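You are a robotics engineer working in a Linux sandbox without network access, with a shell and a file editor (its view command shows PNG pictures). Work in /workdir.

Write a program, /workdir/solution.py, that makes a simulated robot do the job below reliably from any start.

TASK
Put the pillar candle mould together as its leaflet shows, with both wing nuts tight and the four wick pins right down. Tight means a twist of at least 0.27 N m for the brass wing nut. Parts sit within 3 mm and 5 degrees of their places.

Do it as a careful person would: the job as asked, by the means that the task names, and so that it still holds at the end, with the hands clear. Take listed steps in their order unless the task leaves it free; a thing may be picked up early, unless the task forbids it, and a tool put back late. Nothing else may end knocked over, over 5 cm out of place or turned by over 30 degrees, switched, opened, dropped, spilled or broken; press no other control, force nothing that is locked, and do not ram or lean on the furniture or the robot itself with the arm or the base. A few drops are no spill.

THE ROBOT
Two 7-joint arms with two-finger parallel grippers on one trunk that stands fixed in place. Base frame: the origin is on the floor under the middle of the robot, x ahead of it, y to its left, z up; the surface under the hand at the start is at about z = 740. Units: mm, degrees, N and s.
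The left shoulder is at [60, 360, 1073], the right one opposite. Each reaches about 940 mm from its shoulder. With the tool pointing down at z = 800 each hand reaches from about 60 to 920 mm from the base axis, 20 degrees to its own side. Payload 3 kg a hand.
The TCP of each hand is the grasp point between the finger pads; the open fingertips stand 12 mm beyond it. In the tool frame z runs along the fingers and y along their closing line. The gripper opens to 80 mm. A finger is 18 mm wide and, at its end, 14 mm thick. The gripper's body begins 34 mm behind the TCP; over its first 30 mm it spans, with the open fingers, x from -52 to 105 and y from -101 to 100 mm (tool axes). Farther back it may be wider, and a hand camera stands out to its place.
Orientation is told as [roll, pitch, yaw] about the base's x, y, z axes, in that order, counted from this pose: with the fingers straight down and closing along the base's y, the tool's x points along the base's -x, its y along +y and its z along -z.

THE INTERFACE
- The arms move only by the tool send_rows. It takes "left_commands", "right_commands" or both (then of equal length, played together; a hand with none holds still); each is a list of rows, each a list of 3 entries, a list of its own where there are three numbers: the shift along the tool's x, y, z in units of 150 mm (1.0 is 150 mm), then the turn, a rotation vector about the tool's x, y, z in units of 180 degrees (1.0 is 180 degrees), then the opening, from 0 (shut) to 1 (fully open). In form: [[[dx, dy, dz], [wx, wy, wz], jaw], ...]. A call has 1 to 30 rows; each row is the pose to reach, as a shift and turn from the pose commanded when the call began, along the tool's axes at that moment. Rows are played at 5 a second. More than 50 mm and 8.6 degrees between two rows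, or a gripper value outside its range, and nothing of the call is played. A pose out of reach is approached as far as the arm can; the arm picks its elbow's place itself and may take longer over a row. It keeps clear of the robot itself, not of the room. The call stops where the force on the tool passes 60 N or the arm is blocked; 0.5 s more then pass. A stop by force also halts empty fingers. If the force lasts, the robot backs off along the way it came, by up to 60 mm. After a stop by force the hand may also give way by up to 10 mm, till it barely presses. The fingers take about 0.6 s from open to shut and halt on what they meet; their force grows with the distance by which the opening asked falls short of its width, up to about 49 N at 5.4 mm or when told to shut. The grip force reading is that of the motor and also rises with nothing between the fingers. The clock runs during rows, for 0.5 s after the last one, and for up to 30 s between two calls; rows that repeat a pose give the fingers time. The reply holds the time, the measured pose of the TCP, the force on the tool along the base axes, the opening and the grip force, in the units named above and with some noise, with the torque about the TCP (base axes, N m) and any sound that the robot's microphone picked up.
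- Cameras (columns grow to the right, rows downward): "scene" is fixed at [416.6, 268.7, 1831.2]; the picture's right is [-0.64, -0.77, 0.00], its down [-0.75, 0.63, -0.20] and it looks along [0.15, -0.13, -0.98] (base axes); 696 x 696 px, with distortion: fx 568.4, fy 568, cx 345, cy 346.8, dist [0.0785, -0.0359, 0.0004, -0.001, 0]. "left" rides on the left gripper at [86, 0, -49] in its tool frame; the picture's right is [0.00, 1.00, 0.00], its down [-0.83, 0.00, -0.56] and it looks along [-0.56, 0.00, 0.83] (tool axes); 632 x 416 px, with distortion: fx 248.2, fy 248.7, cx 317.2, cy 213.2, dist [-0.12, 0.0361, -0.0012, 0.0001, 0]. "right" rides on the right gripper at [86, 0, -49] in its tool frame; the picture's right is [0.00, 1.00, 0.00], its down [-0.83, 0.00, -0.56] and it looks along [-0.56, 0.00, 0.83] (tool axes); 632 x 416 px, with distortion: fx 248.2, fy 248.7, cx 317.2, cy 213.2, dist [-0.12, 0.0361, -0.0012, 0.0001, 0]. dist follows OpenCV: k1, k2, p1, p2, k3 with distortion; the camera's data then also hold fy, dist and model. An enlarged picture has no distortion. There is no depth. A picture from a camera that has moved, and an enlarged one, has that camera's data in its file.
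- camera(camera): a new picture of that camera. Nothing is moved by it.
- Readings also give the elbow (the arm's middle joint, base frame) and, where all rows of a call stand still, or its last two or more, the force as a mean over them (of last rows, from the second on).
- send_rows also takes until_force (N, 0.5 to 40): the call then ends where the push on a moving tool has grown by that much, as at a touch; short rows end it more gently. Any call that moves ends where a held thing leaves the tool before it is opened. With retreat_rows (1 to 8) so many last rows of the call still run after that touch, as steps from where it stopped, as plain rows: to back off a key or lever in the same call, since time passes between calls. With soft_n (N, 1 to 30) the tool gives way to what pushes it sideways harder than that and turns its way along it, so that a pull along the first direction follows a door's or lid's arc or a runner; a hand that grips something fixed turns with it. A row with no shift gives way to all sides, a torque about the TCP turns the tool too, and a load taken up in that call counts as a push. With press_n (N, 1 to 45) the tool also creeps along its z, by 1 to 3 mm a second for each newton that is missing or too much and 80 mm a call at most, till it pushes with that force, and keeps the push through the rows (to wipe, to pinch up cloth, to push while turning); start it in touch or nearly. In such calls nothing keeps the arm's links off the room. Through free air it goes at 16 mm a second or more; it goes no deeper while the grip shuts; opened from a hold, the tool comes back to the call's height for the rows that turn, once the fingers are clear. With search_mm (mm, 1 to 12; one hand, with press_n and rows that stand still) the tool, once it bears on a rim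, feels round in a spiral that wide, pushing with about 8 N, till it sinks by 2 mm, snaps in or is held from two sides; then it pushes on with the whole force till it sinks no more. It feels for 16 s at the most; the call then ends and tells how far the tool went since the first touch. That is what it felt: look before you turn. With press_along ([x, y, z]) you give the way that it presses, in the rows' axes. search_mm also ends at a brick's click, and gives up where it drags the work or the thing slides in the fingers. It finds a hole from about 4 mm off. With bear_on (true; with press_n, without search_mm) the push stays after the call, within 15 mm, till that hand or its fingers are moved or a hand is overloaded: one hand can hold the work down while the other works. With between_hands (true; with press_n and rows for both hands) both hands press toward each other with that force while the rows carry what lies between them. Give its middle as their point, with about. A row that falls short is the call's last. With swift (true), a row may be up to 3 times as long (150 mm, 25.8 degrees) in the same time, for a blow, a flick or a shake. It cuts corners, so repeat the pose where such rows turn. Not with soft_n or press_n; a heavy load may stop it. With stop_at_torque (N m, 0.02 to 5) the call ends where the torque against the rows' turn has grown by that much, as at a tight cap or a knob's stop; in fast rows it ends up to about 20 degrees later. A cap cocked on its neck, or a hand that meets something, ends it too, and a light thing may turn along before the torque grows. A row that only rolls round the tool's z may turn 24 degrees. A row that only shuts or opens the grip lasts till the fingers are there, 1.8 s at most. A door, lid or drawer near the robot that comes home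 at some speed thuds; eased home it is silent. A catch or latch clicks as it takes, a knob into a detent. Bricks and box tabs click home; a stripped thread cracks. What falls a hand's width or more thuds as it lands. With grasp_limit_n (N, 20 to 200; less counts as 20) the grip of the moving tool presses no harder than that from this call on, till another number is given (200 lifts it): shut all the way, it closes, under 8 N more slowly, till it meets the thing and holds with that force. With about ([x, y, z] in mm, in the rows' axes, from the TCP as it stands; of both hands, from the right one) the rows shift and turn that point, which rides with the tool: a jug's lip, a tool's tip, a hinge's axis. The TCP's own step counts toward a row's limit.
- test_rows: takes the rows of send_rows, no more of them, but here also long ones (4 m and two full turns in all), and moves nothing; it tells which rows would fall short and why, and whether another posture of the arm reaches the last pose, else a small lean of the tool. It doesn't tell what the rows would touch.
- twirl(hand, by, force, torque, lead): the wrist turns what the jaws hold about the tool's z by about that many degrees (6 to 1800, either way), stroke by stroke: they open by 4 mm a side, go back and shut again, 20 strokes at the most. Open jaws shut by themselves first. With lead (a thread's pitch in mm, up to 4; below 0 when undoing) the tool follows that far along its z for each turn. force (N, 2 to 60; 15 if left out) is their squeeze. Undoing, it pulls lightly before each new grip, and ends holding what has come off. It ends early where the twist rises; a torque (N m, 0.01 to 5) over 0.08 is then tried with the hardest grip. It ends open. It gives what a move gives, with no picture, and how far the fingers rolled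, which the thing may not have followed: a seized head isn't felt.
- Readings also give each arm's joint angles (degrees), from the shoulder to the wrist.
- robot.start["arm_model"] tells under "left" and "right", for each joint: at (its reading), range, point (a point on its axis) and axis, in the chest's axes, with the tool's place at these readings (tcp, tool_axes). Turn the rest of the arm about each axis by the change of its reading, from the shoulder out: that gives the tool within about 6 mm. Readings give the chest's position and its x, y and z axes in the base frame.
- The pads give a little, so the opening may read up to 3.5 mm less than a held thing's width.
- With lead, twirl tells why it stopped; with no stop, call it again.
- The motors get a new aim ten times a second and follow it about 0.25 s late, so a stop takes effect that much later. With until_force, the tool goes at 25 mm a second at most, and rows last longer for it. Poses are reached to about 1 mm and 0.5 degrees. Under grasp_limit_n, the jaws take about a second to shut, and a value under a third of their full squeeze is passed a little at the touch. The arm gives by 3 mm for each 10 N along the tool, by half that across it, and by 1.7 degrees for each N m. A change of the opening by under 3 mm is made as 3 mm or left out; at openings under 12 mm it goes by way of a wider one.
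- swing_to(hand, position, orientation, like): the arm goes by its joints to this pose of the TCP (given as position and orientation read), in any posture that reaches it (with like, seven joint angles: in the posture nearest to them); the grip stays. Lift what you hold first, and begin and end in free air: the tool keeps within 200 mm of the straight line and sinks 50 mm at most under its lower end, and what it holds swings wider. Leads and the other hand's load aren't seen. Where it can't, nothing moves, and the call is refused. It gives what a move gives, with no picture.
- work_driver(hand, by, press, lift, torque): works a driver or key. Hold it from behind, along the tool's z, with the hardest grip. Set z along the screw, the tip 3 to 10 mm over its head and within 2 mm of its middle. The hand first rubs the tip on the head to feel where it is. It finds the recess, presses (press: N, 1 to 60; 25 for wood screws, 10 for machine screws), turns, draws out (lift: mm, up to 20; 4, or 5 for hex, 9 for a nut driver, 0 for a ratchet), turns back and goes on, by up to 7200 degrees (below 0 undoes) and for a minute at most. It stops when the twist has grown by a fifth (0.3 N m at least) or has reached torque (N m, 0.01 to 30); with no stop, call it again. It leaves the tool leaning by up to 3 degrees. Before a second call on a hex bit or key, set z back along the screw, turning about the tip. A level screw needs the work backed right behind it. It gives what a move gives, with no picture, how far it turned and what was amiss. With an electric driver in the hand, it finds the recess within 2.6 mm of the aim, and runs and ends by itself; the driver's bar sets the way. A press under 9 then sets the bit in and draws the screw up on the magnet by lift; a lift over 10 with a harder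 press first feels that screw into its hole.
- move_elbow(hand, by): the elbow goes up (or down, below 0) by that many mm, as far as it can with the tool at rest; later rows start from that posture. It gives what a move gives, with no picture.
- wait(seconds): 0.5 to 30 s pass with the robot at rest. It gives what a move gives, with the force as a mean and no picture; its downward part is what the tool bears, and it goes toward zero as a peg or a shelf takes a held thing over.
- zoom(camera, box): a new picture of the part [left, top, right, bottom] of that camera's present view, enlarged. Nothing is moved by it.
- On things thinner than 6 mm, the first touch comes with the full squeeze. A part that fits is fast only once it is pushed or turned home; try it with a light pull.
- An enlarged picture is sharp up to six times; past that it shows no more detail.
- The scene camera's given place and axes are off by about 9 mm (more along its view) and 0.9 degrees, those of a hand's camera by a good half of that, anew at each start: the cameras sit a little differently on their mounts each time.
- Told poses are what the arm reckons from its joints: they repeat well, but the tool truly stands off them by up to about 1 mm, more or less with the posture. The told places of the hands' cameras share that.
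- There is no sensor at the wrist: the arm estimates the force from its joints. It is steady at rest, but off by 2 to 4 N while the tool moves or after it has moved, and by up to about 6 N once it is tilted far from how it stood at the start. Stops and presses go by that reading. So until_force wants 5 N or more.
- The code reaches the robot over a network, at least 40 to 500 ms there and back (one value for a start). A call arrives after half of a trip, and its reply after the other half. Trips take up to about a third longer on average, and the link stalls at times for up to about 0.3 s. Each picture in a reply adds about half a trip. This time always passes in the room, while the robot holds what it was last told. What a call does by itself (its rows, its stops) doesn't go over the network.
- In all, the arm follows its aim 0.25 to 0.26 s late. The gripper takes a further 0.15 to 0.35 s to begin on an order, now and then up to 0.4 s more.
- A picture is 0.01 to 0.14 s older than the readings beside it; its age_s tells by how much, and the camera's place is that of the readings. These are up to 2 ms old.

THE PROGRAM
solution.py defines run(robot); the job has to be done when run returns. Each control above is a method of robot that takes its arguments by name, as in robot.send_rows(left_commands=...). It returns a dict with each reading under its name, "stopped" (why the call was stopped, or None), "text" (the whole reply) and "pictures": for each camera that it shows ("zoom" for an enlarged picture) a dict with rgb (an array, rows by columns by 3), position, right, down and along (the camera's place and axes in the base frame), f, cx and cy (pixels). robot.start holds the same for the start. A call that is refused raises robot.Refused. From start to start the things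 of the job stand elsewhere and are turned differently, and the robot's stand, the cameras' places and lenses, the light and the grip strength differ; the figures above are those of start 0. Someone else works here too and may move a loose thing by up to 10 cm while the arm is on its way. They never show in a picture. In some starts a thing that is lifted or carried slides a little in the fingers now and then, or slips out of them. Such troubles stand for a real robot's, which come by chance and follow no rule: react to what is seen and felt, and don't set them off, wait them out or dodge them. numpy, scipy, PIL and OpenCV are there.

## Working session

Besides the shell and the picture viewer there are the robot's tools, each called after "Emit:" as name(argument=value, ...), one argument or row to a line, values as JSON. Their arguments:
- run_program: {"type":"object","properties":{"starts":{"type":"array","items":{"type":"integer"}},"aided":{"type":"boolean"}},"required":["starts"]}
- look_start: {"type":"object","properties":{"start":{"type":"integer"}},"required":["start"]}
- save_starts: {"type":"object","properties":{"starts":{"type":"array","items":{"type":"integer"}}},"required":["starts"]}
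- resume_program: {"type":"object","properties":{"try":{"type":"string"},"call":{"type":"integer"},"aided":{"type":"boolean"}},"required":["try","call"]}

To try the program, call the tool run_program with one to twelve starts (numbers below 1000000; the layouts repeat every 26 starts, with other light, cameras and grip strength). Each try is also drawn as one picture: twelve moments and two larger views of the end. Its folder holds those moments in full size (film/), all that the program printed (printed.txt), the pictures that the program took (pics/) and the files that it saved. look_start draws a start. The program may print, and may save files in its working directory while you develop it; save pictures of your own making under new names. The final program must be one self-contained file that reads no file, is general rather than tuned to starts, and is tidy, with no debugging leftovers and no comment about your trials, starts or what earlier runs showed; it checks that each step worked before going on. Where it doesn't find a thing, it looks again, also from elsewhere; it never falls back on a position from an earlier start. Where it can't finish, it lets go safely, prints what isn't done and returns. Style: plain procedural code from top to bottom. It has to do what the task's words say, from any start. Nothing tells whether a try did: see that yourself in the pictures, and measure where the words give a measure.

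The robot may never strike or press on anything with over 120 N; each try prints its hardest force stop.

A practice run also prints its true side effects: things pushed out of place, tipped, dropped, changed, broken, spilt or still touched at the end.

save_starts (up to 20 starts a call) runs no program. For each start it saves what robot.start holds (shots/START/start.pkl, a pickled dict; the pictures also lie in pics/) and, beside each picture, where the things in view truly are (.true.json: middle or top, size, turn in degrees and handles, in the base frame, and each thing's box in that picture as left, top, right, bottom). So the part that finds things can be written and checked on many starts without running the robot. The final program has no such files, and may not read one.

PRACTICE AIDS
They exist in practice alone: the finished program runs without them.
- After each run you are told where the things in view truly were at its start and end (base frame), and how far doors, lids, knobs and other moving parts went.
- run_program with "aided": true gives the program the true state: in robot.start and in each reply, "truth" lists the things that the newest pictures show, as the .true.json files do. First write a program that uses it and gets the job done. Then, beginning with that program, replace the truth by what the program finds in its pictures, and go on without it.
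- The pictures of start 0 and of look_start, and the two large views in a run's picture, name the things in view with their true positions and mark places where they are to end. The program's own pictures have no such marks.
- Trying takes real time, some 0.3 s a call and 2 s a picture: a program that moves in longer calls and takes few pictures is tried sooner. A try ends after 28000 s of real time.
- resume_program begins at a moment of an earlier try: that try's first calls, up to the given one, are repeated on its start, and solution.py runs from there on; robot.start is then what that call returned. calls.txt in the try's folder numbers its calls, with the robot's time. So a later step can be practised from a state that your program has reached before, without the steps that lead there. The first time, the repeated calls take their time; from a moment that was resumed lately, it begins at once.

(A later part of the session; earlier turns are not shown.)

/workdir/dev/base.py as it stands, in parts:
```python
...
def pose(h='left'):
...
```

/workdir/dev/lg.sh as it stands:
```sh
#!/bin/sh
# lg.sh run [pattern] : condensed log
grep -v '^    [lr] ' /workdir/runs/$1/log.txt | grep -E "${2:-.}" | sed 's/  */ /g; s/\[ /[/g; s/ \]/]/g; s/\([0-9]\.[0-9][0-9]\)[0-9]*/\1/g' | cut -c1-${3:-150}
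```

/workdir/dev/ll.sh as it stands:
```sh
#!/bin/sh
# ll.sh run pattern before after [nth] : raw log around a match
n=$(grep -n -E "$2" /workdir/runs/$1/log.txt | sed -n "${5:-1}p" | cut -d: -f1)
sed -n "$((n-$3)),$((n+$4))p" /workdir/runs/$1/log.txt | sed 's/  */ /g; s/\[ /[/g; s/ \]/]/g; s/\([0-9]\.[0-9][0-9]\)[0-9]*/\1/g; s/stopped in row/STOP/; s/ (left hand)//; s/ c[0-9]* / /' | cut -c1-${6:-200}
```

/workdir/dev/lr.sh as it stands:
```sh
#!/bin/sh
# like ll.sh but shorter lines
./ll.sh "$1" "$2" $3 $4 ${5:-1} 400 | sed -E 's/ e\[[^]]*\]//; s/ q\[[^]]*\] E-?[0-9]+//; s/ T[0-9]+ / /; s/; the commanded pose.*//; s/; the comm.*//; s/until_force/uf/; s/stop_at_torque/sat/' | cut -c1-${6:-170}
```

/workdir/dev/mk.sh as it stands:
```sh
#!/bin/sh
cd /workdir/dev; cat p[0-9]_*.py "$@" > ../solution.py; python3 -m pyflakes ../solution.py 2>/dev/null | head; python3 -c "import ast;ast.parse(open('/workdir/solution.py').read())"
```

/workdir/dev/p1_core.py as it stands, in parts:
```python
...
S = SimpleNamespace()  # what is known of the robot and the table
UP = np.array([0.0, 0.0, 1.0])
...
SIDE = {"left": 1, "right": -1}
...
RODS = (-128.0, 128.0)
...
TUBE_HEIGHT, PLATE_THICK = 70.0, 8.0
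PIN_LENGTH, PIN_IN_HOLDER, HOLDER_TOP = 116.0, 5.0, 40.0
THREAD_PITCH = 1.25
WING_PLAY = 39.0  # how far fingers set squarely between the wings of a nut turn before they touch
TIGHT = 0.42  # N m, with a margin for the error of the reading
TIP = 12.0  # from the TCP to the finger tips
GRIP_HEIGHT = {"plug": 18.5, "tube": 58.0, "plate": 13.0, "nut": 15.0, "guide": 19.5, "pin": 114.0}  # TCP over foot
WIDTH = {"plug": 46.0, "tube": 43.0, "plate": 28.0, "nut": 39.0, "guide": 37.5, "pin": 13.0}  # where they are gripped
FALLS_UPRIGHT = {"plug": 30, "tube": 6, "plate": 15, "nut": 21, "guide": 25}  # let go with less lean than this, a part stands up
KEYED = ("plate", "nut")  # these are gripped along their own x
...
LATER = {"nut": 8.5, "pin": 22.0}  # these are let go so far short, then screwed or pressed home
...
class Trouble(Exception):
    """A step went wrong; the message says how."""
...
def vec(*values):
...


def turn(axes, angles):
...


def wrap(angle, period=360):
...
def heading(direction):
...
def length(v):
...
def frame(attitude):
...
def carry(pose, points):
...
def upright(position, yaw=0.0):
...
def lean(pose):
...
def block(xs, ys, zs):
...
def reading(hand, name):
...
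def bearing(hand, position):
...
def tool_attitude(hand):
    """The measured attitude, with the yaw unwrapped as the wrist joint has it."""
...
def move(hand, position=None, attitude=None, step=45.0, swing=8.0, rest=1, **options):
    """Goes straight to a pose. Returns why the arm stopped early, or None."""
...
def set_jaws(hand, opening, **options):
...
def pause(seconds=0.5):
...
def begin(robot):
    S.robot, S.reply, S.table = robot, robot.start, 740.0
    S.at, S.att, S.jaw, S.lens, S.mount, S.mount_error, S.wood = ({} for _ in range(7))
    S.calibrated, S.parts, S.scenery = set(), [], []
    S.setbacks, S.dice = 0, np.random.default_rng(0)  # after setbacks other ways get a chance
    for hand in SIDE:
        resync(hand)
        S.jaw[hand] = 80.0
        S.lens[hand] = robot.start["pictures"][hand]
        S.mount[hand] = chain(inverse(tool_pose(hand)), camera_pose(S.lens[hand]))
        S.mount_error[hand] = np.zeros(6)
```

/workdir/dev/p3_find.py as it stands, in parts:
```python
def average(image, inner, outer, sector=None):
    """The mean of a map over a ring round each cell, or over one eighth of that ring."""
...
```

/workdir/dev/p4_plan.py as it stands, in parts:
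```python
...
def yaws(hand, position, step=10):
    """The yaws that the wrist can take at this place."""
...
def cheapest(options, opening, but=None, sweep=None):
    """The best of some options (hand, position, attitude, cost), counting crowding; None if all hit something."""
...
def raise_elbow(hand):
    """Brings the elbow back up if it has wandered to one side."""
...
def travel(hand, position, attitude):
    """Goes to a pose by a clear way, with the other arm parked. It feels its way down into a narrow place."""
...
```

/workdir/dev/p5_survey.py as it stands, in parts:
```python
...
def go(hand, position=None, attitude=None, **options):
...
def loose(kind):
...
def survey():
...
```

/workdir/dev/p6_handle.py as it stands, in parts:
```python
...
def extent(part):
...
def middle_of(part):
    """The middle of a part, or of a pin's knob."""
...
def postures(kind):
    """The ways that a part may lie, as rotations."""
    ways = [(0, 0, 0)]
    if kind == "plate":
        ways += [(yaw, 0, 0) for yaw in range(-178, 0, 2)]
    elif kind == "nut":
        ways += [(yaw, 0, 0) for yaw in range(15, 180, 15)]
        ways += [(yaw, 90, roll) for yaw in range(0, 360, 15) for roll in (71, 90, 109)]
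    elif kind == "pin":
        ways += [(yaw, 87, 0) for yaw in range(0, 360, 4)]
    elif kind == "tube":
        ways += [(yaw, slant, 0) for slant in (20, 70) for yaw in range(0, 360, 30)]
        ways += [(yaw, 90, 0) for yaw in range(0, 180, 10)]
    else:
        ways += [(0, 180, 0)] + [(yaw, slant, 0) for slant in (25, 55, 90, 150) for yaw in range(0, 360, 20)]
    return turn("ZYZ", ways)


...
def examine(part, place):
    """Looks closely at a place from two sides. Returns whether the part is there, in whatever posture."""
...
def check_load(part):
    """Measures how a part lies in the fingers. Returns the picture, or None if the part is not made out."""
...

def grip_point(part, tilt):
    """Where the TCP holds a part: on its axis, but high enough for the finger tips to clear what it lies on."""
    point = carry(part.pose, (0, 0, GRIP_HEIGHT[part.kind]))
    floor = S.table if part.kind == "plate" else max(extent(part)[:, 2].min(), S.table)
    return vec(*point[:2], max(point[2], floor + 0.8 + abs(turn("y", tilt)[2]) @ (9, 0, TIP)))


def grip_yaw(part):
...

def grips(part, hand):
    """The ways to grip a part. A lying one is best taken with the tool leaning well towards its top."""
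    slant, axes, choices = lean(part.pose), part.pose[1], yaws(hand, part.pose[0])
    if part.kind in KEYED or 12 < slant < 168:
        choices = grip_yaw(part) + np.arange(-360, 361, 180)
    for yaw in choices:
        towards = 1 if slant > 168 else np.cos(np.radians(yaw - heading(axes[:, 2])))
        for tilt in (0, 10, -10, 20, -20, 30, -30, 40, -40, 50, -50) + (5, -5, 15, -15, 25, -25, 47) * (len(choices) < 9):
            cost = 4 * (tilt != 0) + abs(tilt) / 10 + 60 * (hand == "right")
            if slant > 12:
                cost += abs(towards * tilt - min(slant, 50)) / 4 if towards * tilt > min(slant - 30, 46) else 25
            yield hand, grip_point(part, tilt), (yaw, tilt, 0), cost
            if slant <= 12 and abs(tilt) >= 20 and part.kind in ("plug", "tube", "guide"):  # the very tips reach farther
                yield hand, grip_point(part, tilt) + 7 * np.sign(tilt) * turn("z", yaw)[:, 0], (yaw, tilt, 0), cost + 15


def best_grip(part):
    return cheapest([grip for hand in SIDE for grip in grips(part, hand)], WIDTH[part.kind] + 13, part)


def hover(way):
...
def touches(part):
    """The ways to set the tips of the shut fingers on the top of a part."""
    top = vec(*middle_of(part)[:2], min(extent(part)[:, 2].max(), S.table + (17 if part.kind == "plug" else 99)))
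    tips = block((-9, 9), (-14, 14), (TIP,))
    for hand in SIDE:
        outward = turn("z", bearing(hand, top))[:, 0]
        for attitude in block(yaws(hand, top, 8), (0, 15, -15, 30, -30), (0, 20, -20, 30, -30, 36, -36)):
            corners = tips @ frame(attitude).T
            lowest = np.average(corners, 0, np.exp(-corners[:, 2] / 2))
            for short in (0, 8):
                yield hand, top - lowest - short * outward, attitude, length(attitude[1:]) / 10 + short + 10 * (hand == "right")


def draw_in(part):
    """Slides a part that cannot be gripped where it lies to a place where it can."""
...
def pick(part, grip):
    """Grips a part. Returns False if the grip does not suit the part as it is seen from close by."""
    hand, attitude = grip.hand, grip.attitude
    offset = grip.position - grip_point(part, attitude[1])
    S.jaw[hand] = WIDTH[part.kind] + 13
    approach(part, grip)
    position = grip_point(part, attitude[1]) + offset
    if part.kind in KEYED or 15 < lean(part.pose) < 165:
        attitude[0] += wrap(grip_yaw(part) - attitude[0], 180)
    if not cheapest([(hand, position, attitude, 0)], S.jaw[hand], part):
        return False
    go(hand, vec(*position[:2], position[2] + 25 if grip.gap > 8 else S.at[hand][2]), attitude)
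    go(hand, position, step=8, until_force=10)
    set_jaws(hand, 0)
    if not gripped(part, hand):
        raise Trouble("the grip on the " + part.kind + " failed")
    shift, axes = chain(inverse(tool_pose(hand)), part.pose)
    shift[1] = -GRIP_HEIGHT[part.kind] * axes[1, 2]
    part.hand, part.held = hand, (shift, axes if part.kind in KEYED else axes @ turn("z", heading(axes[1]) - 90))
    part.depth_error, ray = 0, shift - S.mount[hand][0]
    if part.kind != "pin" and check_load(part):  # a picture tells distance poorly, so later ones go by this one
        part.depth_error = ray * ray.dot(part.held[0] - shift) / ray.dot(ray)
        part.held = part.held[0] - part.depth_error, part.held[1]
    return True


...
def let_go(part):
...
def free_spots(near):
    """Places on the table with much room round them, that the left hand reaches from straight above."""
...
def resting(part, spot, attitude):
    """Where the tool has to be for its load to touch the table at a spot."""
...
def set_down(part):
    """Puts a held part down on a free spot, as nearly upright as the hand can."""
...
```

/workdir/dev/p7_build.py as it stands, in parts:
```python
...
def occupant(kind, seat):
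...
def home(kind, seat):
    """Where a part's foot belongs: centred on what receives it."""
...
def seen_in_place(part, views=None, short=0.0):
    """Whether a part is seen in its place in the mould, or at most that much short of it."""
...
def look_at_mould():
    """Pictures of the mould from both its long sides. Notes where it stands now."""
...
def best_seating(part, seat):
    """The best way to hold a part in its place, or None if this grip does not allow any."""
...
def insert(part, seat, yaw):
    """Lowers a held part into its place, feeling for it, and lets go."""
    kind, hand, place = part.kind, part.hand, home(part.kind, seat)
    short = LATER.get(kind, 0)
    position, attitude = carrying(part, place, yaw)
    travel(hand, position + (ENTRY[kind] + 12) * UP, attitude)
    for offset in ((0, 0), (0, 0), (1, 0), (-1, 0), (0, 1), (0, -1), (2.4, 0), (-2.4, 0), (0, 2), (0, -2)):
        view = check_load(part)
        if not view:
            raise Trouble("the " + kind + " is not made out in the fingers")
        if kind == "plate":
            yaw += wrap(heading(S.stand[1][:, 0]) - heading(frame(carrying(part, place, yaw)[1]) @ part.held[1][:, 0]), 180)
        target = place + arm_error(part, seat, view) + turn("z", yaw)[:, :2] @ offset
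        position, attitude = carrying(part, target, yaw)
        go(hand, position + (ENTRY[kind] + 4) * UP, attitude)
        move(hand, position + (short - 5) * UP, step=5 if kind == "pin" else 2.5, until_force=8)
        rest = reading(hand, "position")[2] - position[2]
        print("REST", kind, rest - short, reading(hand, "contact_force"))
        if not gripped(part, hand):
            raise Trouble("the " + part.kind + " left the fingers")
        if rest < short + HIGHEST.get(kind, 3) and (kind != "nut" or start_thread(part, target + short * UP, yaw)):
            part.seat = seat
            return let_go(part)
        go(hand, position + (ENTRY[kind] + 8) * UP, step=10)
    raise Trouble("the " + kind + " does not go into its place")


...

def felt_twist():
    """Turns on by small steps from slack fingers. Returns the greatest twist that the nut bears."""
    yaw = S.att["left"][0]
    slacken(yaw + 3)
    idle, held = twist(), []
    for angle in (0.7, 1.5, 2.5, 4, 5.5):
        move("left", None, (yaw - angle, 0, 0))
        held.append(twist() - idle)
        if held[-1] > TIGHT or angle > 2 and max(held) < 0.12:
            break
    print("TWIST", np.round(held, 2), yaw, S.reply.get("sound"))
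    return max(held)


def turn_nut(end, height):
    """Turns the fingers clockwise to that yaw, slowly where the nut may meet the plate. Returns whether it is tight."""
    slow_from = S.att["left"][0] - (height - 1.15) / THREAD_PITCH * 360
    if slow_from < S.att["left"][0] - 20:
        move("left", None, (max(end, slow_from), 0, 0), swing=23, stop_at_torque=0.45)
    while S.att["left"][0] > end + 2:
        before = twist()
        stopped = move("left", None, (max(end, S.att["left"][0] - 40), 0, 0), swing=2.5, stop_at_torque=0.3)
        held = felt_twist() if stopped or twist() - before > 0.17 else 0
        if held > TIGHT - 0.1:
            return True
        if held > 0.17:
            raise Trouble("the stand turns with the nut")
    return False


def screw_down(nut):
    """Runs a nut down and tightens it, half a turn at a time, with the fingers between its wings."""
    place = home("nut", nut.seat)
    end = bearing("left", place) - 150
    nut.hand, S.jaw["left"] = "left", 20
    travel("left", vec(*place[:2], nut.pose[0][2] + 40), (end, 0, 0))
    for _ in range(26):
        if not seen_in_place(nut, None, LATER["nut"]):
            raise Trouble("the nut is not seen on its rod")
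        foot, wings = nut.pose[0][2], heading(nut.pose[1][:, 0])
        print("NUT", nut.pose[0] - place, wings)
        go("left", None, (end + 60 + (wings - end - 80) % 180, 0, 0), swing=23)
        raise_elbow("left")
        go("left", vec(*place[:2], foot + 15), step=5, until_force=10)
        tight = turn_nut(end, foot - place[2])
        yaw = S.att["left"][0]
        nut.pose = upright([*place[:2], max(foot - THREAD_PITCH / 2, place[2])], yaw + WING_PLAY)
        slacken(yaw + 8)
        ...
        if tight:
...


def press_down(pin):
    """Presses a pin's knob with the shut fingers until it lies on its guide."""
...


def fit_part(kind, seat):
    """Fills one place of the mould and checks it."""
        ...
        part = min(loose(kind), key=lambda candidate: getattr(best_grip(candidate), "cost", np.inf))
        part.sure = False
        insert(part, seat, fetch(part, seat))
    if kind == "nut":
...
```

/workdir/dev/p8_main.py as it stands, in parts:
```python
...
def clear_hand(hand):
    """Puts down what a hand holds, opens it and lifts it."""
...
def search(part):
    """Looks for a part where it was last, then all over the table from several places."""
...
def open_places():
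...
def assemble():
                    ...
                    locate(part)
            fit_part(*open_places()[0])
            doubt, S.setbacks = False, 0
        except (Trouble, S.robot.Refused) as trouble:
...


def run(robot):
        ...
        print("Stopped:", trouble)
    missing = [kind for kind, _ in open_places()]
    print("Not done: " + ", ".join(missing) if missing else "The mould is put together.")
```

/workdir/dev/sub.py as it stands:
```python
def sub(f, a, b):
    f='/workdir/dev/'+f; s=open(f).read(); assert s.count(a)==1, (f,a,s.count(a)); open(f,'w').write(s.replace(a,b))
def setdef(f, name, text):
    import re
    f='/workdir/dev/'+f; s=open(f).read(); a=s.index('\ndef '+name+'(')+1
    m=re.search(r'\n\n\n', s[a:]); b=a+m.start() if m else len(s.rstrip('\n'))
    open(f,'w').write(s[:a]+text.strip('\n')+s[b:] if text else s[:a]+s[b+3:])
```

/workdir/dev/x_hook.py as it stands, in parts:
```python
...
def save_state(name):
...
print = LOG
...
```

View /workdir/dev/m.png

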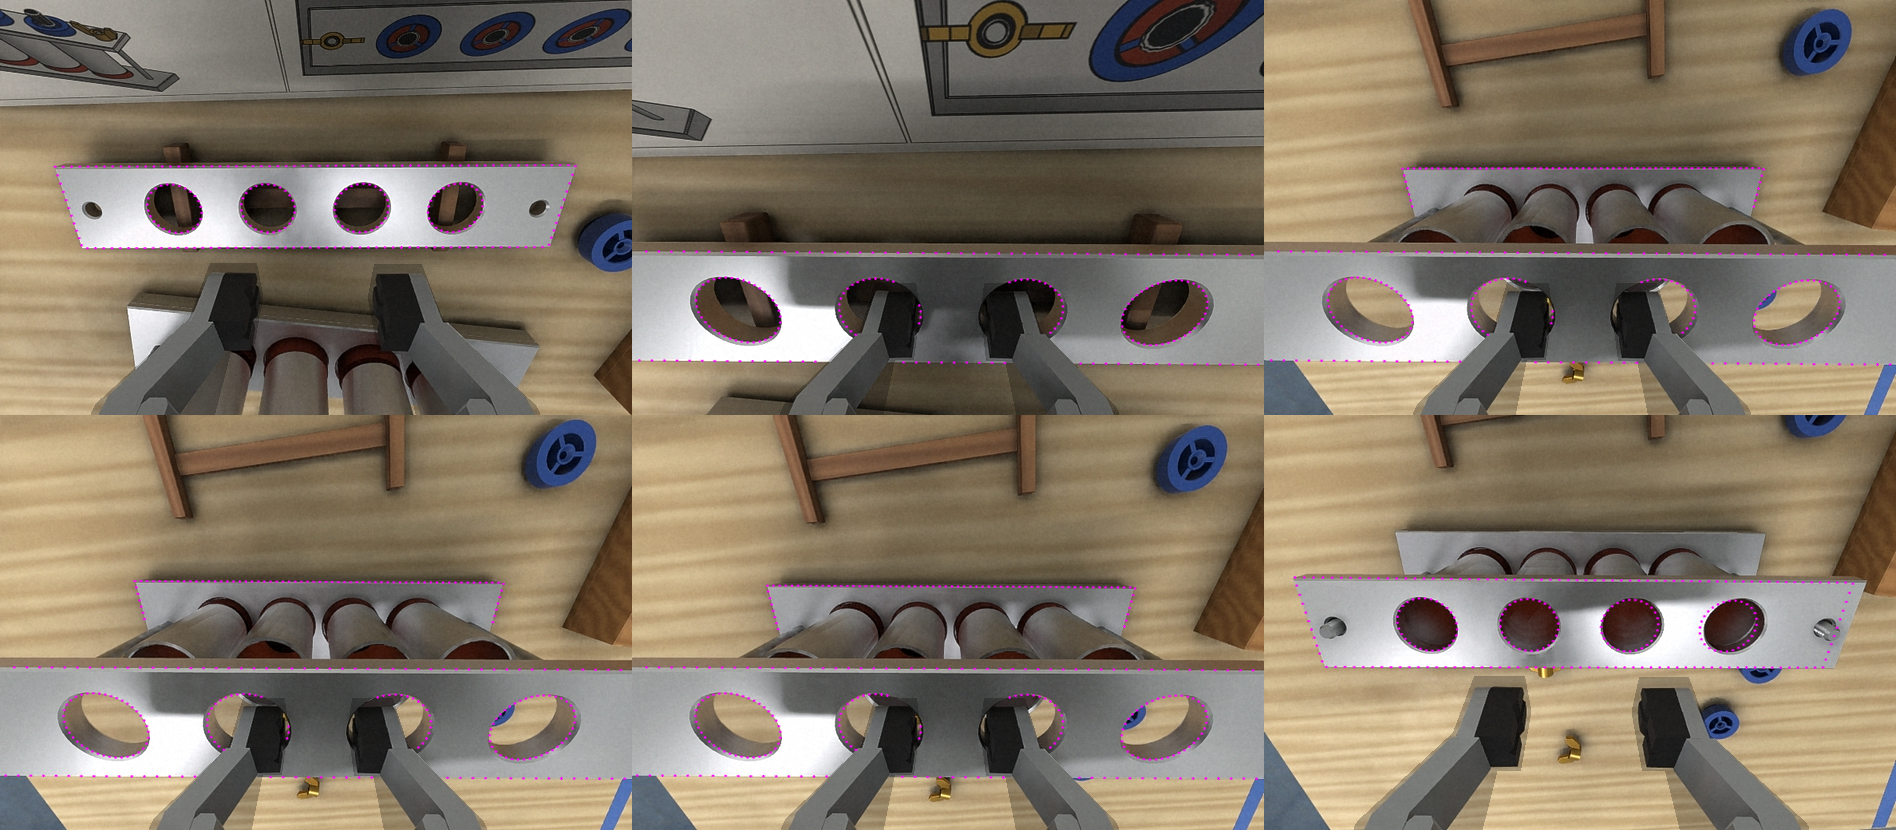

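```bash
cd /workdir/dev; cp -r /workdir/dev /tmp/dev_bak_ctx6; cat > /tmp/e1.py <<'EOF'
import sys; sys.path.insert(0,'/workdir/dev')
from sub import *
sub('p1_core.py','TIGHT = 0.42  # N m, with a margin for the error of the reading',
 'TIGHT, TIGHT_ENOUGH = 0.55, 0.34  # N m: the aim, and the least reading that is sure to be over 0.27')
sub('p1_core.py','"nut": 21, "guide": 25}','"nut": 36, "guide": 25}')
sub('p1_core.py','    S.calibrated, S.parts, S.scenery = set(), [], []','    S.calibrated, S.parts, S.scenery, S.tight = set(), [], [], False')
setdef('p6_handle.py','grip_point','''
def lowest_tip(attitude):
    """From the TCP to about where the tips of the shut fingers are lowest."""
    corners = block((-9, 9), (-14, 14), (TIP,)) @ frame(attitude).T
    return np.average(corners, 0, np.exp(-corners[:, 2] / 2))


def grip_point(part, attitude):
    """Where the TCP holds a part: on its axis, but high enough for the finger tips to clear what it lies on."""
    point = carry(part.pose, (0, 0, GRIP_HEIGHT[part.kind]))
    if part.kind == "nut" and lean(part.pose) > 45:  # one wing tip may lie on the table
        point -= lowest_tip(attitude) * (1, 1, 0)
    floor = S.table if part.kind == "plate" else max(extent(part)[:, 2].min(), S.table)
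    return vec(*point[:2], max(point[2], floor + 0.8 + abs(frame(attitude)[2]) @ (9, 0, TIP)))
''')
setdef('p6_handle.py','grips','''
def grips(part, hand):
    """The ways to grip a part. A lying one is best taken so that tilting the tool can stand it up."""
    slant, axes, choices = lean(part.pose), part.pose[1], yaws(hand, part.pose[0])
    if part.kind in KEYED or 12 < slant < 168:
        choices = grip_yaw(part) + np.arange(-360, 361, 180)
    for yaw in choices:
        towards = 1 if slant > 168 else np.cos(np.radians(yaw - heading(axes[:, 2])))
        for tilt in (0, 10, -10, 20, -20, 30, -30, 40, -40, 50, -50) + (5, -5, 15, -15, 25, -25, 47) * (len(choices) < 9):
            position, cost = grip_point(part, (yaw, tilt, 0)), abs(tilt) / 10 + 60 * (hand == "right")
            if slant > 12:
                least_lean = slant - towards * tilt - (44 if towards > 0 else 55 + FALLS_UPRIGHT.get(part.kind, 0))
                cost += abs(towards * tilt - min(slant, 50)) / 4 if least_lean < 0 else 25
                cost += 10 * (part.kind == "nut" and abs(tilt) > 20)
            else:
                cost += 4 * (tilt != 0)
            yield hand, position, (yaw, tilt, 0), cost
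            if slant <= 12 and abs(tilt) >= 20 and part.kind in ("plug", "tube", "guide"):  # the very tips reach farther
                yield hand, position + 7 * np.sign(tilt) * turn("z", yaw)[:, 0], (yaw, tilt, 0), cost + 15
''')
sub('p6_handle.py','''    tips = block((-9, 9), (-14, 14), (TIP,))
''','')
sub('p6_handle.py','''            corners = tips @ frame(attitude).T
            lowest = np.average(corners, 0, np.exp(-corners[:, 2] / 2))
            for short in (0, 8):
                yield hand, top - lowest - short * outward, attitude,''','''            position = top - lowest_tip(attitude)
            for short in (0, 8):
                yield hand, position - short * outward, attitude,''')
sub('p6_handle.py','grip.position - grip_point(part, attitude[1])','grip.position - grip_point(part, attitude)')
sub('p6_handle.py','position = grip_point(part, attitude[1]) + offset','position = grip_point(part, attitude) + offset')
sub('p7_build.py','step=5 if kind == "pin" else 2.5, until_force=8)','step=5 if kind == "pin" else 2.5, until_force=14 if kind == "plate" else 8)')
setdef('p7_build.py','twist','''
def twist(count=6):
    """The mean of some readings of the torque against a clockwise turn."""
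    readings = []
    for _ in range(count):
        pause()
        readings.append(reading("left", "torque")[2])
    print("TW", np.array(readings), tool_attitude("left")[0].round(1), reading("left", "opening"))
    return np.mean(readings)
''')
setdef('p7_build.py','slacken','')
setdef('p7_build.py','felt_twist','''
def spin(end):
    """Pushes a free nut round by its wings to that yaw, and turns the fingers back off them."""
    move("left", None, (end, 0, 0), swing=23, stop_at_torque=0.45)
    yaw = S.att["left"][0]
    if move("left", None, (yaw + 8, 0, 0), rest=0):  # the arm may take this for losing a load, and stop once
        go("left", None, (yaw + 8, 0, 0), rest=0)
    return yaw + WING_PLAY
''')
setdef('p7_build.py','turn_nut','''
def twist_home(end):
    """Turns a nut slowly by its hub, at most to that yaw. Returns whether it has come tight."""
    idle = twist()
    set_jaws("left", 0)
    while S.att["left"][0] > end + 2:
        stopped = move("left", None, (max(end, S.att["left"][0] - 20), 0, 0), swing=2.5, stop_at_torque=0.3)
        if stopped or twist(2) - idle > 0.17:
            yaw = S.att["left"][0]
            for angle in (1, 2, 3, 4.5):
                move("left", None, (yaw - angle, 0, 0))
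                loaded = twist()
                if loaded - idle > TIGHT or angle > 1 and loaded - idle < 0.12:
                    break
            set_jaws("left", 20)
            idle = twist()
            print("TWIST", loaded - idle, yaw, angle, bool(stopped))
            if loaded - idle > TIGHT_ENOUGH:
                return True
            if loaded - idle > 0.17:
                raise Trouble("the stand turns with the nut")
            set_jaws("left", 0)
    set_jaws("left", 20)
    return False
''')
setdef('p7_build.py','screw_down','''
def screw_down(nut, gap=None):
    """Turns a nut half a turn at a time, with the fingers between its wings: to that gap over the plate, or else tight."""
    place, heights = home("nut", nut.seat), np.zeros(0)
    end = bearing("left", place) - 150
    nut.hand, S.jaw["left"] = "left", 20
    travel("left", vec(*place[:2], nut.pose[0][2] + 40), (end, 0, 0))
    for _ in range(20):
        if not seen_in_place(nut, None, LATER["nut"]):
            raise Trouble("the nut is not seen on its rod")
        heights, wings = np.r_[heights[-3:], nut.pose[0][2] - place[2]], heading(nut.pose[1][:, 0])
        to_go = (heights.mean() - gap) / THREAD_PITCH * 360 if gap else np.inf
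        print("NUT", nut.pose[0] - place, wings, heights.mean())
        if to_go < 60:
            return
        start, foot = end + 60 + (wings - end - 80) % 180, place + heights.mean() * UP
        go("left", None, (start if gap else start + 20, 0, 0), swing=23)
        raise_elbow("left")
        go("left", foot + 15 * UP, step=5, until_force=10)
        tight = not gap and twist_home(end)
        turned = start + 20 - (spin(max(end, start + 20 - WING_PLAY - to_go)) if gap else S.att["left"][0])
        heights -= THREAD_PITCH * turned / 360
        nut.pose = upright(place + heights.mean() * UP, wings - turned)
        go("left", foot + 40 * UP)
        if tight:
            return
    raise Trouble("the nut does not go down")


def tighten_nuts():
    """Tightens the nuts by turns, since each can tip the plate towards the other."""
    for rod in (RODS[1], RODS[0], RODS[1]):
        screw_down(occupant("nut", rod))
        look_at_mould()
    S.tight = True
''')
setdef('p7_build.py','press_down','''
def press_down(part):
    """Presses a tube or a pin home with the finger tips, and feels how high it stands."""
    opening, height = (0, PIN_LENGTH) if part.kind == "pin" else (28, TUBE_HEIGHT)
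    top = home(part.kind, part.seat) + (height + TIP) * UP
    way = cheapest([(hand, top, (yaw, 0, 0), 9 * (hand != part.hand)) for hand in SIDE for yaw in yaws(hand, top)], opening, part)
    if not way:
        raise Trouble("there is no room to press the " + part.kind + " down")
    part.hand, S.jaw[way.hand] = way.hand, opening
    travel(way.hand, top + 45 * UP, way.attitude)
    set_jaws(way.hand, opening)
    for force in (10, 25, 40):
        touched = move(way.hand, top - (5 + force / 2.5) * UP, step=4 if force == 10 else 2, until_force=force)
        rest = reading(way.hand, "position")[2] - top[2]
        print("PRESS", rest, reading(way.hand, "contact_force"), S.reply.get("sound"))
        go(way.hand, top + (max(rest, 0) + 3) * UP)
        if rest < 0.8:
            break
    S.jaw[way.hand] = opening + 35
    go(way.hand, top + 45 * UP)
    if not touched or abs(rest) > 2.5:
        raise Trouble("the " + part.kind + " does not go right down")
''')
sub('p7_build.py','''    if kind == "nut":
        screw_down(part)
        views = look_at_mould()
        if not seen_in_place(occupant("plate", 0), views):
            raise Trouble("the plate is out of its place")
    if kind == "pin":
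        press_down(part)
''','''    if kind == "nut":  # a nut that bears on the plate alone would lever it off the other rod
        screw_down(part, LATER["nut"] if S.tight else 0.5 if loose("nut") else 1.1)
    if kind in ("tube", "pin"):
        press_down(part)
''')
sub('p8_main.py','''            fit_part(*open_places()[0])
''','''            kind, seat = open_places()[0]
            if kind == "guide" and not S.tight:
                tighten_nuts()
            fit_part(kind, seat)
''')
sub('p8_main.py','missing = [kind for kind, _ in open_places()]','missing = [kind for kind, _ in open_places()] + ["tightening the nuts"] * (not S.tight)')
EOF
python3 /tmp/e1.py
cat > x_run.py <<'EOF'


def run(robot):
    begin(robot)
    survey()
    nut = loose('nut')[0]
    def forced(tilt, sign):
        opts = [g for g in grips(nut, 'left') if g[2][1] == tilt and (lean(nut.pose) < 12 or sign * np.cos(np.radians(g[2][0] - heading(nut.pose[1][:, 2]))) > 0)]
        return cheapest(opts, 52, nut)
    def put(tilt):
        spot = next(free_spots(nut.pose[0]))
        way = cheapest([('left', resting(nut, spot, (y, tilt, 0)), (y, tilt, 0), abs(wrap(y + 160)) / 10) for y in yaws('left', spot, 15)], 50)
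        travel('left', way.position + 12 * UP, way.attitude); check_load(nut)
        move('left', resting(nut, spot, way.attitude) - 0.7 * UP, step=3, until_force=8)
        let_go(nut); print("RELEASE lean", lean(nut.pose))
    def where():
        examine(nut, vec(*middle_of(nut)[:2], S.table)); print("POSTURE", lean(nut.pose), 'roll', np.degrees(np.arcsin(nut.pose[1][2, 0])))
    for n in loose('nut'):
        nut = n; where()
    for tilt, sign in ((0, -1), (-10, -1), (-20, -1), (50, 1), (0, -1)):
        try:
            if lean(nut.pose) < 12:
                pick(nut, best_grip(nut)); set_down(nut); where()
                g = forced(50, 1); pick(nut, g); put(-25); where()
            g = forced(tilt, sign) or best_grip(nut)
            print("TRY", tilt, g.attitude)
            pick(nut, g); print("OPENING", reading('left', 'opening'))
            set_down(nut); print("RELEASE lean", lean(nut.pose), S.att['left']); where()
        except (Trouble, AttributeError) as t:
            print("TROUBLE", t); clear_hand('left'); search(nut)
EOF
./mk.sh x_hook.py x_run.py; python3 plan.py 2>&1 | tail -40 | cut -c1-170
```

```text
1 plug[911 385]l[-33 -30]c19 relay[460 480]c0; DRAW l[-150  0  0] gap20 st428 by[-32 -24] 4s; guide[760 -241]r[85 0]c60 relay[480 -20]c0; guide[855 -198]r[27 -10]c65 rela
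2 plate[749 189]l[-178  10]c13; pin[861 -97]r[3 -20]c66
3 tube[923 385]l[-3 -30]c7 relay[640 440]c0; DRAW l[-29  0  0] gap22 st465 by[-47 65] 4s
4 plug[844 271]l[-72 -20]c20 seat21; DRAW l[-32  0  0] gap26 st486 by[-38 12] 3s; DRAW l[-67  0 -36] gap11 st651 by[-80  0] 6s; guide[774 -168]r[30 0]c60 relay[500 -100]c
5 plug[722 507]l[-142  30]c21 relay[460 40]c0; plate[709 325]l[-180  10]c12; guide[827  5]l[-160  40]c18 relay[460 160]c0; guide[601 64]l[-64 10]c19
6 plug[871 440]l[-119  20]c8 seat17; DRAW l[-1 0 0] gap36 st380 by[-32 24] 2s; guide[897 -221]r[164 30]c83 relay[460 40]c0; pin[767 -218]l[-214  50]c21
7 tube[915 371]l[-44 -40]c13 relay[720 400]c0; DRAW l[-20  0  0] gap21 st497 by[-47 65] 4s; pin[665 -154]l[-65  0]c2 !719; pin[763 -226]l[-45 -50]c19
8 tube[907 448]l[-9 -30]c7 relay[720 440]c0; plate[829 149]l[-178  15]c13; DRAW l[-6 0 0] gap15 st501 by[-47 65] 4s; guide[808 -46]l[-63 -30]c43 relay[540 20]c0; guide[89
9 plate[777 61]l[-174  15]c13; DRAW l[-8 0 0] gap14 st465 by[-47 65] 2s; guide[783 -256]r[63 0]c60 relay[500 140]c0; pin[829 -149]r[0 -10]c65
10 plug[929 413]l[-21 -30]c43 relay[455 445]c0; guide[807 -82]l[-186  30]c52 relay[520  0]c0; guide[852 -180]r[8 -10]c65 relay[520  0]c0; guide[605 -244]r[97 20]c69 relay
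11 plug[830 410]l[-131  10]c18; guide[746  9]l[-92  0]c12; guide[836 -134]r[1 -10]c65 relay[480 80]c0; guide[864 -31]r[207 30]c105 relay[540 40]c0
12 DRAW l[-105  15 -20] gap2 st711 by[0 40] 7s; plug[878 672]l[-154  40]c64 relay[454 -103]c0; plate[765 309]l[-180  15]c12; DRAW l[-20  0  0] gap16 st384 by[-38 12] 11s;
13 guide[807 -175]r[-11  0]c60 relay[480 -100]c0; pin[706 -102]l[-31  0]c2 !718
14 tube[952 447]l[-19 -50]c36 relay[636 465]c0; DRAW l[-15 -15  0] gap18 st440 by[-65 47] 5s
15 DRAW l[65 0 36] gap3 st713 by[-38 12] 6s; plug[900 431]l[-30 -20]c29 seat21; DRAW l[-5 -15  0] gap12 st480 by[-65 -47] 7s; DRAW l[11 -30  0] gap22 st420 by[-76 25] 9s;
26 tube[908 489]l[4 -30]c7 relay[720 400]c0; plate[801 85]l[-184  15]c13; guide[834 -112]r[3 -10]c65 relay[500 100]c0
```

Emit:
run_program(
  starts=[14,8,26],
)

```text
start 14: the program ran to its end; ended at 341 s after 228 calls; force stops 0; side effects: none; picture: runs/039_start14/film.png
truly, at the start (base frame, mm): mould stand middle [672.0, 190.0, 788.0], turned -94.0 degrees; red tip plug middle [497.0, 286.0, 742.0], turned 43.0 degrees; mould tube middle [628.0, 424.0, 766.0], turned 104.0 degrees; blue pin guide middle [563.0, 93.0, 739.0], turned 162.0 degrees; wick pin middle [682.0, -93.0, 795.0], turned -105.0 degrees; red tip plug middle [507.0, 391.0, 742.0], turned -120.0 degrees; mould tube middle [793.0, 380.0, 766.0], turned -137.0 degrees; blue pin guide middle [479.0, 127.0, 739.0], turned 19.0 degrees; wick pin middle [722.0, -104.0, 795.0], turned -105.0 degrees; red tip plug middle [750.0, 478.0, 742.0], turned -14.0 degrees; mould tube middle [951.0, 448.0, 766.0], turned -178.0 degrees; blue pin guide middle [669.0, -21.0, 739.0], turned -135.0 degrees; wick pin middle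 [765.0, -114.0, 795.0], turned -105.0 degrees; red tip plug middle [828.0, 458.0, 742.0], turned 112.0 degrees; mould tube middle [436.0, 382.0, 766.0], turned 92.0 degrees; blue pin guide middle [564.0, -145.0, 739.0], turned 122.0 degrees
truly, at the end (base frame, mm): mould stand middle [672.0, 190.0, 788.0], turned -94.0 degrees; red tip plug middle [497.0, 286.0, 742.0], turned 43.0 degrees; mould tube middle [628.0, 424.0, 766.0], turned 104.0 degrees; blue pin guide middle [563.0, 93.0, 739.0], turned 162.0 degrees; wick pin middle [682.0, -93.0, 795.0], turned -105.0 degrees; red tip plug middle [507.0, 391.0, 742.0], turned -120.0 degrees; mould tube middle [793.0, 380.0, 766.0], turned -137.0 degrees; blue pin guide middle [479.0, 127.0, 739.0], turned 19.0 degrees; wick pin middle [722.0, -104.0, 795.0], turned -105.0 degrees; red tip plug middle [750.0, 478.0, 742.0], turned -14.0 degrees; mould tube middle [951.0, 448.0, 766.0], turned -178.0 degrees; blue pin guide middle [669.0, -21.0, 739.0], turned -135.0 degrees; wick pin middle [765.0, -114.0, 795.0], turned -105.0 degrees; red tip plug middle [828.0, 458.0, 742.0], turned 112.0 degrees; mould tube middle [436.0, 382.0, 766.0], turned 92.0 degrees; blue pin guide middle [564.0, -145.0, 739.0], turned 122.0 degrees

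start 8: the program ran to its end; ended at 356 s after 244 calls; force stops 0; side effects: none; picture: runs/039_start8/film.png
truly, at the start (base frame, mm): mould stand middle [699.0, 133.0, 797.0], turned -95.0 degrees; red tip plug middle [602.0, 457.0, 751.0], turned 21.0 degrees; mould tube middle [545.0, 243.0, 775.0], turned -12.0 degrees; blue pin guide middle [525.0, 0.0, 748.0], turned 39.0 degrees; wick pin middle [694.0, -121.0, 804.0], turned -101.0 degrees; red tip plug middle [813.0, 479.0, 751.0], turned 4.0 degrees; mould tube middle [563.0, 382.0, 775.0], turned -179.0 degrees; blue pin guide middle [809.0, -44.0, 748.0], turned -62.0 degrees; wick pin middle [735.0, -129.0, 804.0], turned -101.0 degrees; red tip plug middle [755.0, 345.0, 751.0], turned 102.0 degrees; mould tube middle [688.0, 451.0, 775.0], turned -3.0 degrees; blue pin guide middle [595.0, -33.0, 748.0], turned -104.0 degrees; wick pin middle [778.0, -136.0, 804.0], turned -101.0 degrees; red tip plug middle [834.0, 349.0, 751.0], turned -93.0 degrees; mould tube middle [907.0, 450.0, 775.0], turned 54.0 degrees; blue pin guide middle [893.0, -173.0, 748.0], turned -58.0 degrees
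truly, at the end (base frame, mm): mould stand middle [699.0, 133.0, 797.0], turned -95.0 degrees; red tip plug middle [602.0, 457.0, 751.0], turned 21.0 degrees; mould tube middle [545.0, 243.0, 775.0], turned -12.0 degrees; blue pin guide middle [525.0, 0.0, 748.0], turned 39.0 degrees; wick pin middle [694.0, -121.0, 804.0], turned -101.0 degrees; red tip plug middle [813.0, 479.0, 751.0], turned 4.0 degrees; mould tube middle [563.0, 382.0, 775.0], turned -179.0 degrees; blue pin guide middle [809.0, -44.0, 748.0], turned -62.0 degrees; wick pin middle [735.0, -129.0, 804.0], turned -101.0 degrees; red tip plug middle [755.0, 345.0, 751.0], turned 102.0 degrees; mould tube middle [688.0, 451.0, 775.0], turned -3.0 degrees; blue pin guide middle [595.0, -33.0, 748.0], turned -104.0 degrees; wick pin middle [778.0, -136.0, 804.0], turned -101.0 degrees; red tip plug middle [834.0, 349.0, 751.0], turned -93.0 degrees; mould tube middle [907.0, 450.0, 775.0], turned 54.0 degrees; blue pin guide middle [893.0, -173.0, 748.0], turned -58.0 degrees

start 26: the program ran to its end; ended at 290 s after 198 calls; force stops 0; side effects: none; picture: runs/039_start26/film.png
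truly, at the start (base frame, mm): mould stand middle [670.0, 136.0, 796.0], turned -99.0 degrees; red tip plug middle [702.0, 510.0, 751.0], turned -131.0 degrees; mould tube middle [613.0, 506.0, 775.0], turned 60.0 degrees; blue pin guide middle [836.0, -110.0, 747.0], turned 60.0 degrees; wick pin middle [545.0, -138.0, 803.0], turned -65.0 degrees; red tip plug middle [764.0, 389.0, 751.0], turned 11.0 degrees; mould tube middle [509.0, 323.0, 775.0], turned 128.0 degrees; blue pin guide middle [551.0, 118.0, 747.0], turned 159.0 degrees; wick pin middle [583.0, -120.0, 803.0], turned -65.0 degrees; red tip plug middle [680.0, 358.0, 751.0], turned 70.0 degrees; mould tube middle [398.0, 386.0, 775.0], turned -179.0 degrees; blue pin guide middle [461.0, 66.0, 747.0], turned -54.0 degrees; wick pin middle [622.0, -100.0, 803.0], turned -65.0 degrees; red tip plug middle [842.0, 418.0, 751.0], turned -108.0 degrees; mould tube middle [907.0, 491.0, 775.0], turned 88.0 degrees; blue pin guide middle [586.0, 221.0, 747.0], turned 168.0 degrees
truly, at the end (base frame, mm): mould stand middle [670.0, 136.0, 796.0], turned -99.0 degrees; red tip plug middle [702.0, 510.0, 751.0], turned -131.0 degrees; mould tube middle [613.0, 506.0, 775.0], turned 60.0 degrees; blue pin guide middle [836.0, -110.0, 747.0], turned 60.0 degrees; wick pin middle [545.0, -138.0, 803.0], turned -65.0 degrees; red tip plug middle [764.0, 389.0, 751.0], turned 11.0 degrees; mould tube middle [509.0, 323.0, 775.0], turned 128.0 degrees; blue pin guide middle [551.0, 118.0, 747.0], turned 159.0 degrees; wick pin middle [583.0, -120.0, 803.0], turned -65.0 degrees; red tip plug middle [680.0, 358.0, 751.0], turned 70.0 degrees; mould tube middle [398.0, 386.0, 775.0], turned -179.0 degrees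; blue pin guide middle [461.0, 66.0, 747.0], turned -54.0 degrees; wick pin middle [622.0, -100.0, 803.0], turned -65.0 degrees; red tip plug middle [842.0, 418.0, 751.0], turned -108.0 degrees; mould tube middle [907.0, 491.0, 775.0], turned 88.0 degrees; blue pin guide middle [586.0, 221.0, 747.0], turned 168.0 degrees
```

```bash
cd /workdir/dev; for s in 14 8 26; do echo == $s; ./lg.sh 039_start$s "POSTURE|TRY|OPENING|RELEASE|TROUBLE" 80 | tr '\n' ';' | sed 's/TRY/\nTRY/g'; echo; done
```

```text
== 14
POSTURE 90.92 roll 0.09;POSTURE 89.74 roll 0.73;
TRY 0 [-56.1 0. 0.];OPENING 38.4;RELEASE lean 90.60 [-197.96 0.08 0.08];POSTURE 89.12 roll 21.06;
TRY -10 [-196.04 -10. 0.];OPENING 36.0;RELEASE lean 29.71 [-151.25 49.94 -0.22];POSTURE 0.61 roll -0.24;POSTURE 0.52 roll 0.45;TROUBLE 'NoneType' object has no attribute 'position';POSTURE 0.63 roll -0.00;TROUBLE 'NoneType' object has no attribute 'position';POSTURE 0.41 roll 0.36;TROUBLE 'NoneType' object has no attribute 'position';
== 8
POSTURE 88.95 roll -0.18;POSTURE 88.55 roll -0.52;
TRY 0 [-184.52 0. 0.];TROUBLE the grip on the nut failed;
TRY -10 [-150.99 -10. 0.];OPENING 36.6;RELEASE lean 29.47 [-154.01 49.87 -0.08];POSTURE 0.84 roll -0.57;POSTURE 0.51 roll 0.23;TROUBLE 'NoneType' object has no attribute 'position';POSTURE 0.59 roll 0.22;TROUBLE 'NoneType' object has no attribute 'position';POSTURE 1.13 roll 0.79;TROUBLE 'NoneType' object has no attribute 'position';
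== 26
POSTURE 89.68 roll 0.33;POSTURE 89.48 roll 2.55;
TRY 0 [-75.9 -20. 0.];OPENING 38.7;RELEASE lean 20.48 [93.41 50.08 0.16];POSTURE 0.60 roll 0.56;POSTURE 0.62 roll -0.15;TROUBLE 'NoneType' object has no attribute 'hand';POSTURE 0.68 roll 0.02;TROUBLE 'NoneType' object has no attribute 'hand';POSTURE 0.58 roll 0.11;TROUBLE 'NoneType' object has no attribute 'hand';POSTURE 0.62 roll 0.19;TROUBLE 'NoneType' object has no attribute 'hand';
```

```bash
cd /workdir/dev; ./lr.sh 039_start8 "TRY 0" 4 14; ./lg.sh 039_start8 | sed -n '/TRY 0/,/TRY -10/p' | head -12; ./lg.sh 039_start8 "fit nut" | head -5
```

```text
 l 2r p[611.9 171.6 852.4] a[-3.9 0.1 -0.2] F[-0.5 0.1 -0.6] Tz-0.1 o79.5 g0.1 t108.4 
 recognise nut v[23, 24] at [608.61 171.96 740.6]
EXAMINE nut 0.90 [599.24 174.01 748.03] 88.55
POSTURE 88.55 roll -0.52
TRY 0 [-184.52 0. 0.]
pick nut@[599.24 174.01 748.03] namespace(hand='left', position=array([6
 l 21r p[613.7 172.6 852.4] a[-161.1 0.1 -0.1] F[0.7 -0.3 0.1] Tz-0.02 o51.6 g0.0 t114.9 
 l 4r p[614.2 173.3 853.6] a[-184.5 0. 0.] F[-1.1 0. 1.3] Tz-0.08 o51.6 g0.0 t116.2 
 l 2r p[613.7 172.5 822.9] a[-184.4 -0.1 0.] F[0.4 1.1 0.5] Tz0.0 o51.6 g0.0 t117.2 
 fit nut v25 q0.95 n75 d[-0.35 0.03 -0.02] r[0. 1.53 0.69]
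 l 2r p[614. 172.8 778.1] a[-183.9 -0.1 0.] F[0.4 0. 2.6] Tz-0.12 o51.6 g0.1 t118.3 
 l 5r p[614.4 172.7 753.6] a[-183.9 -0.1 0.] F[0. 0. 0.1] Tz0.09 o51.6 g0.1 t120.1 {'uf': 10} 
 l 3r p[613.7 172.9 753.7] a[-183.9 0. 0.] F[-0.7 -0.2 0.] Tz0.01 o0.0 g41.9 t122.1 
TROUBLE the grip on the nut failed
clear_hand left
 l 3r p[613.8 172.9 753.8] a[-183.9 0. 0.] F[-0.6 -0.2 0.] Tz0.0 o8.1 g0.1 t124.7 
 l 9r p[614.1 173.6 910.1] a[-183.9 -0.1 0.] F[-1.1 1.8 0.9] Tz-0.23 o8.1 g0.0 t127.1 
search nut@[598.89 174.04 748.01]
examine nut@[598.89 174.04 748.01] [605.45 173.6 740.6]
TRY 0 [-184.52 0. 0.]
pick nut@[599.24 174.01 748.03] namespace(hand='left', position=array([6
 fit nut v25 q0.95 n75 d[-0.35 0.03 -0.02] r[0. 1.53 0.69]
TROUBLE the grip on the nut failed
clear_hand left
search nut@[598.89 174.04 748.01]
examine nut@[598.89 174.04 748.01] [605.45 173.6 740.6]
 recognise nut v[26, 27] at [605.45 173.6 740.6]
EXAMINE nut 0.19 [597.17 170.47 744.92] 6.32
examine nut@[598.89 174.04 748.01] [544.83 97.27 740.6]
 recognise nut v[33, 34] at [544.83 97.27 740.6]
EXAMINE nut 0.90 [535.92 93.31 748.42] 89.36
 fit nut v25 q0.95 n75 d[-0.35 0.03 -0.02] r[0. 1.53 0.69]
 fit nut v35 q0.92 n70 d[0.51 0.09 -0.02] r[-0.76 0.26 0.42]
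 fit nut v36 q0.82 n50 d[-0.72 0.16 0.53] r[0.03 -0.7 -0.55]
 fit nut v37 q0.88 n51 d[-0.23 -0.5 0.2] r[0.29 1.31 0.58]
 fit nut v40 q0.93 n71 d[-0.06 0.14 0.01] r[0.02 -0.01 0.47]
```

```bash
cd /workdir/dev; cat > /tmp/e2.py <<'EOF'
import sys; sys.path.insert(0,'/workdir/dev')
from sub import *
sub('p6_handle.py','(44 if towards > 0 else 55 + FALLS','(44 if towards > 0 else 50 + FALLS')
setdef('p7_build.py','fetch','''
def in_the_way(part):
    """A loose part that can be taken and that keeps the hand from this one, or None."""
    for other in loose("plug") + loose("tube") + loose("guide"):
        if other is not part and length(other.pose[0] - part.pose[0]) < 220:
            pose, other.pose = other.pose, upright((0, 0, 0))
            grip, other.pose = best_grip(part), pose
            if grip and best_grip(other):
                return other
    return None


def fetch(part, seat):
    """Takes a part up so that it can go into its place, by way of a better spot if need be. Returns the yaw for it."""
    for _ in range(8):
        moved = part if best_grip(part) else in_the_way(part) or part
        grip, moved.sure = best_grip(moved), False
        if not grip:
            draw_in(moved)
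        elif not pick(moved, grip):
            continue
        elif moved is part and (seating := best_seating(part, seat)):
            return seating.attitude[0]
        else:
            set_down(moved)
        if lean(moved.pose) < 6 and (grip or moved.kind not in KEYED):
            moved.pose = upright([*moved.pose[0][:2], S.table], heading(moved.pose[1][:, 0]))
        elif not examine(moved, vec(*middle_of(moved)[:2], S.table)):
            raise Trouble("the " + moved.kind + " did not stay where it was put")
        moved.sure = True
    raise Trouble("no grip on the " + part.kind + " suits its place")
''')
sub('p7_build.py','''        part.sure = False
        insert(''','''        insert(''')
EOF
python3 /tmp/e2.py
cat > x_run.py <<'EOF'


_tn = tighten_nuts
_once = []
def tighten_nuts():
    save_state('snug')
    _tn()
    if _once: return
    _once.append(1)
    S.tight = False
    for rod in RODS:
        nut = occupant('nut', rod); place = home('nut', rod); end = bearing("left", place) - 150
        S.jaw['left'] = 20
        travel("left", place + 40 * UP, (end, 0, 0)); seen_in_place(nut, None, 8.5)
        y = end + 80 + (heading(nut.pose[1][:, 0]) - end - 80) % 180
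        go('left', None, (y - 20, 0, 0), swing=23); go('left', vec(*place[:2], nut.pose[0][2] + 15), step=5)
        idle, held = twist(), []
        set_jaws('left', 0)
        for a in (0.4, 0.8, 1.2, 1.6, 2, 2.5, 3, 4, 5, 7, 9, 12, 16, 20):
            move('left', None, (y - 20 + a, 0, 0)); held.append(twist(4) - idle)
            if a >= 7 and held[-1] < -0.35: break
        print('UNDO', np.round(held, 2))
        set_jaws('left', 20); go('left', place + 40 * UP); look_at_mould()
    _tn()
EOF
./mk.sh x_hook.py x_run.py
```

```text
(no output)
```

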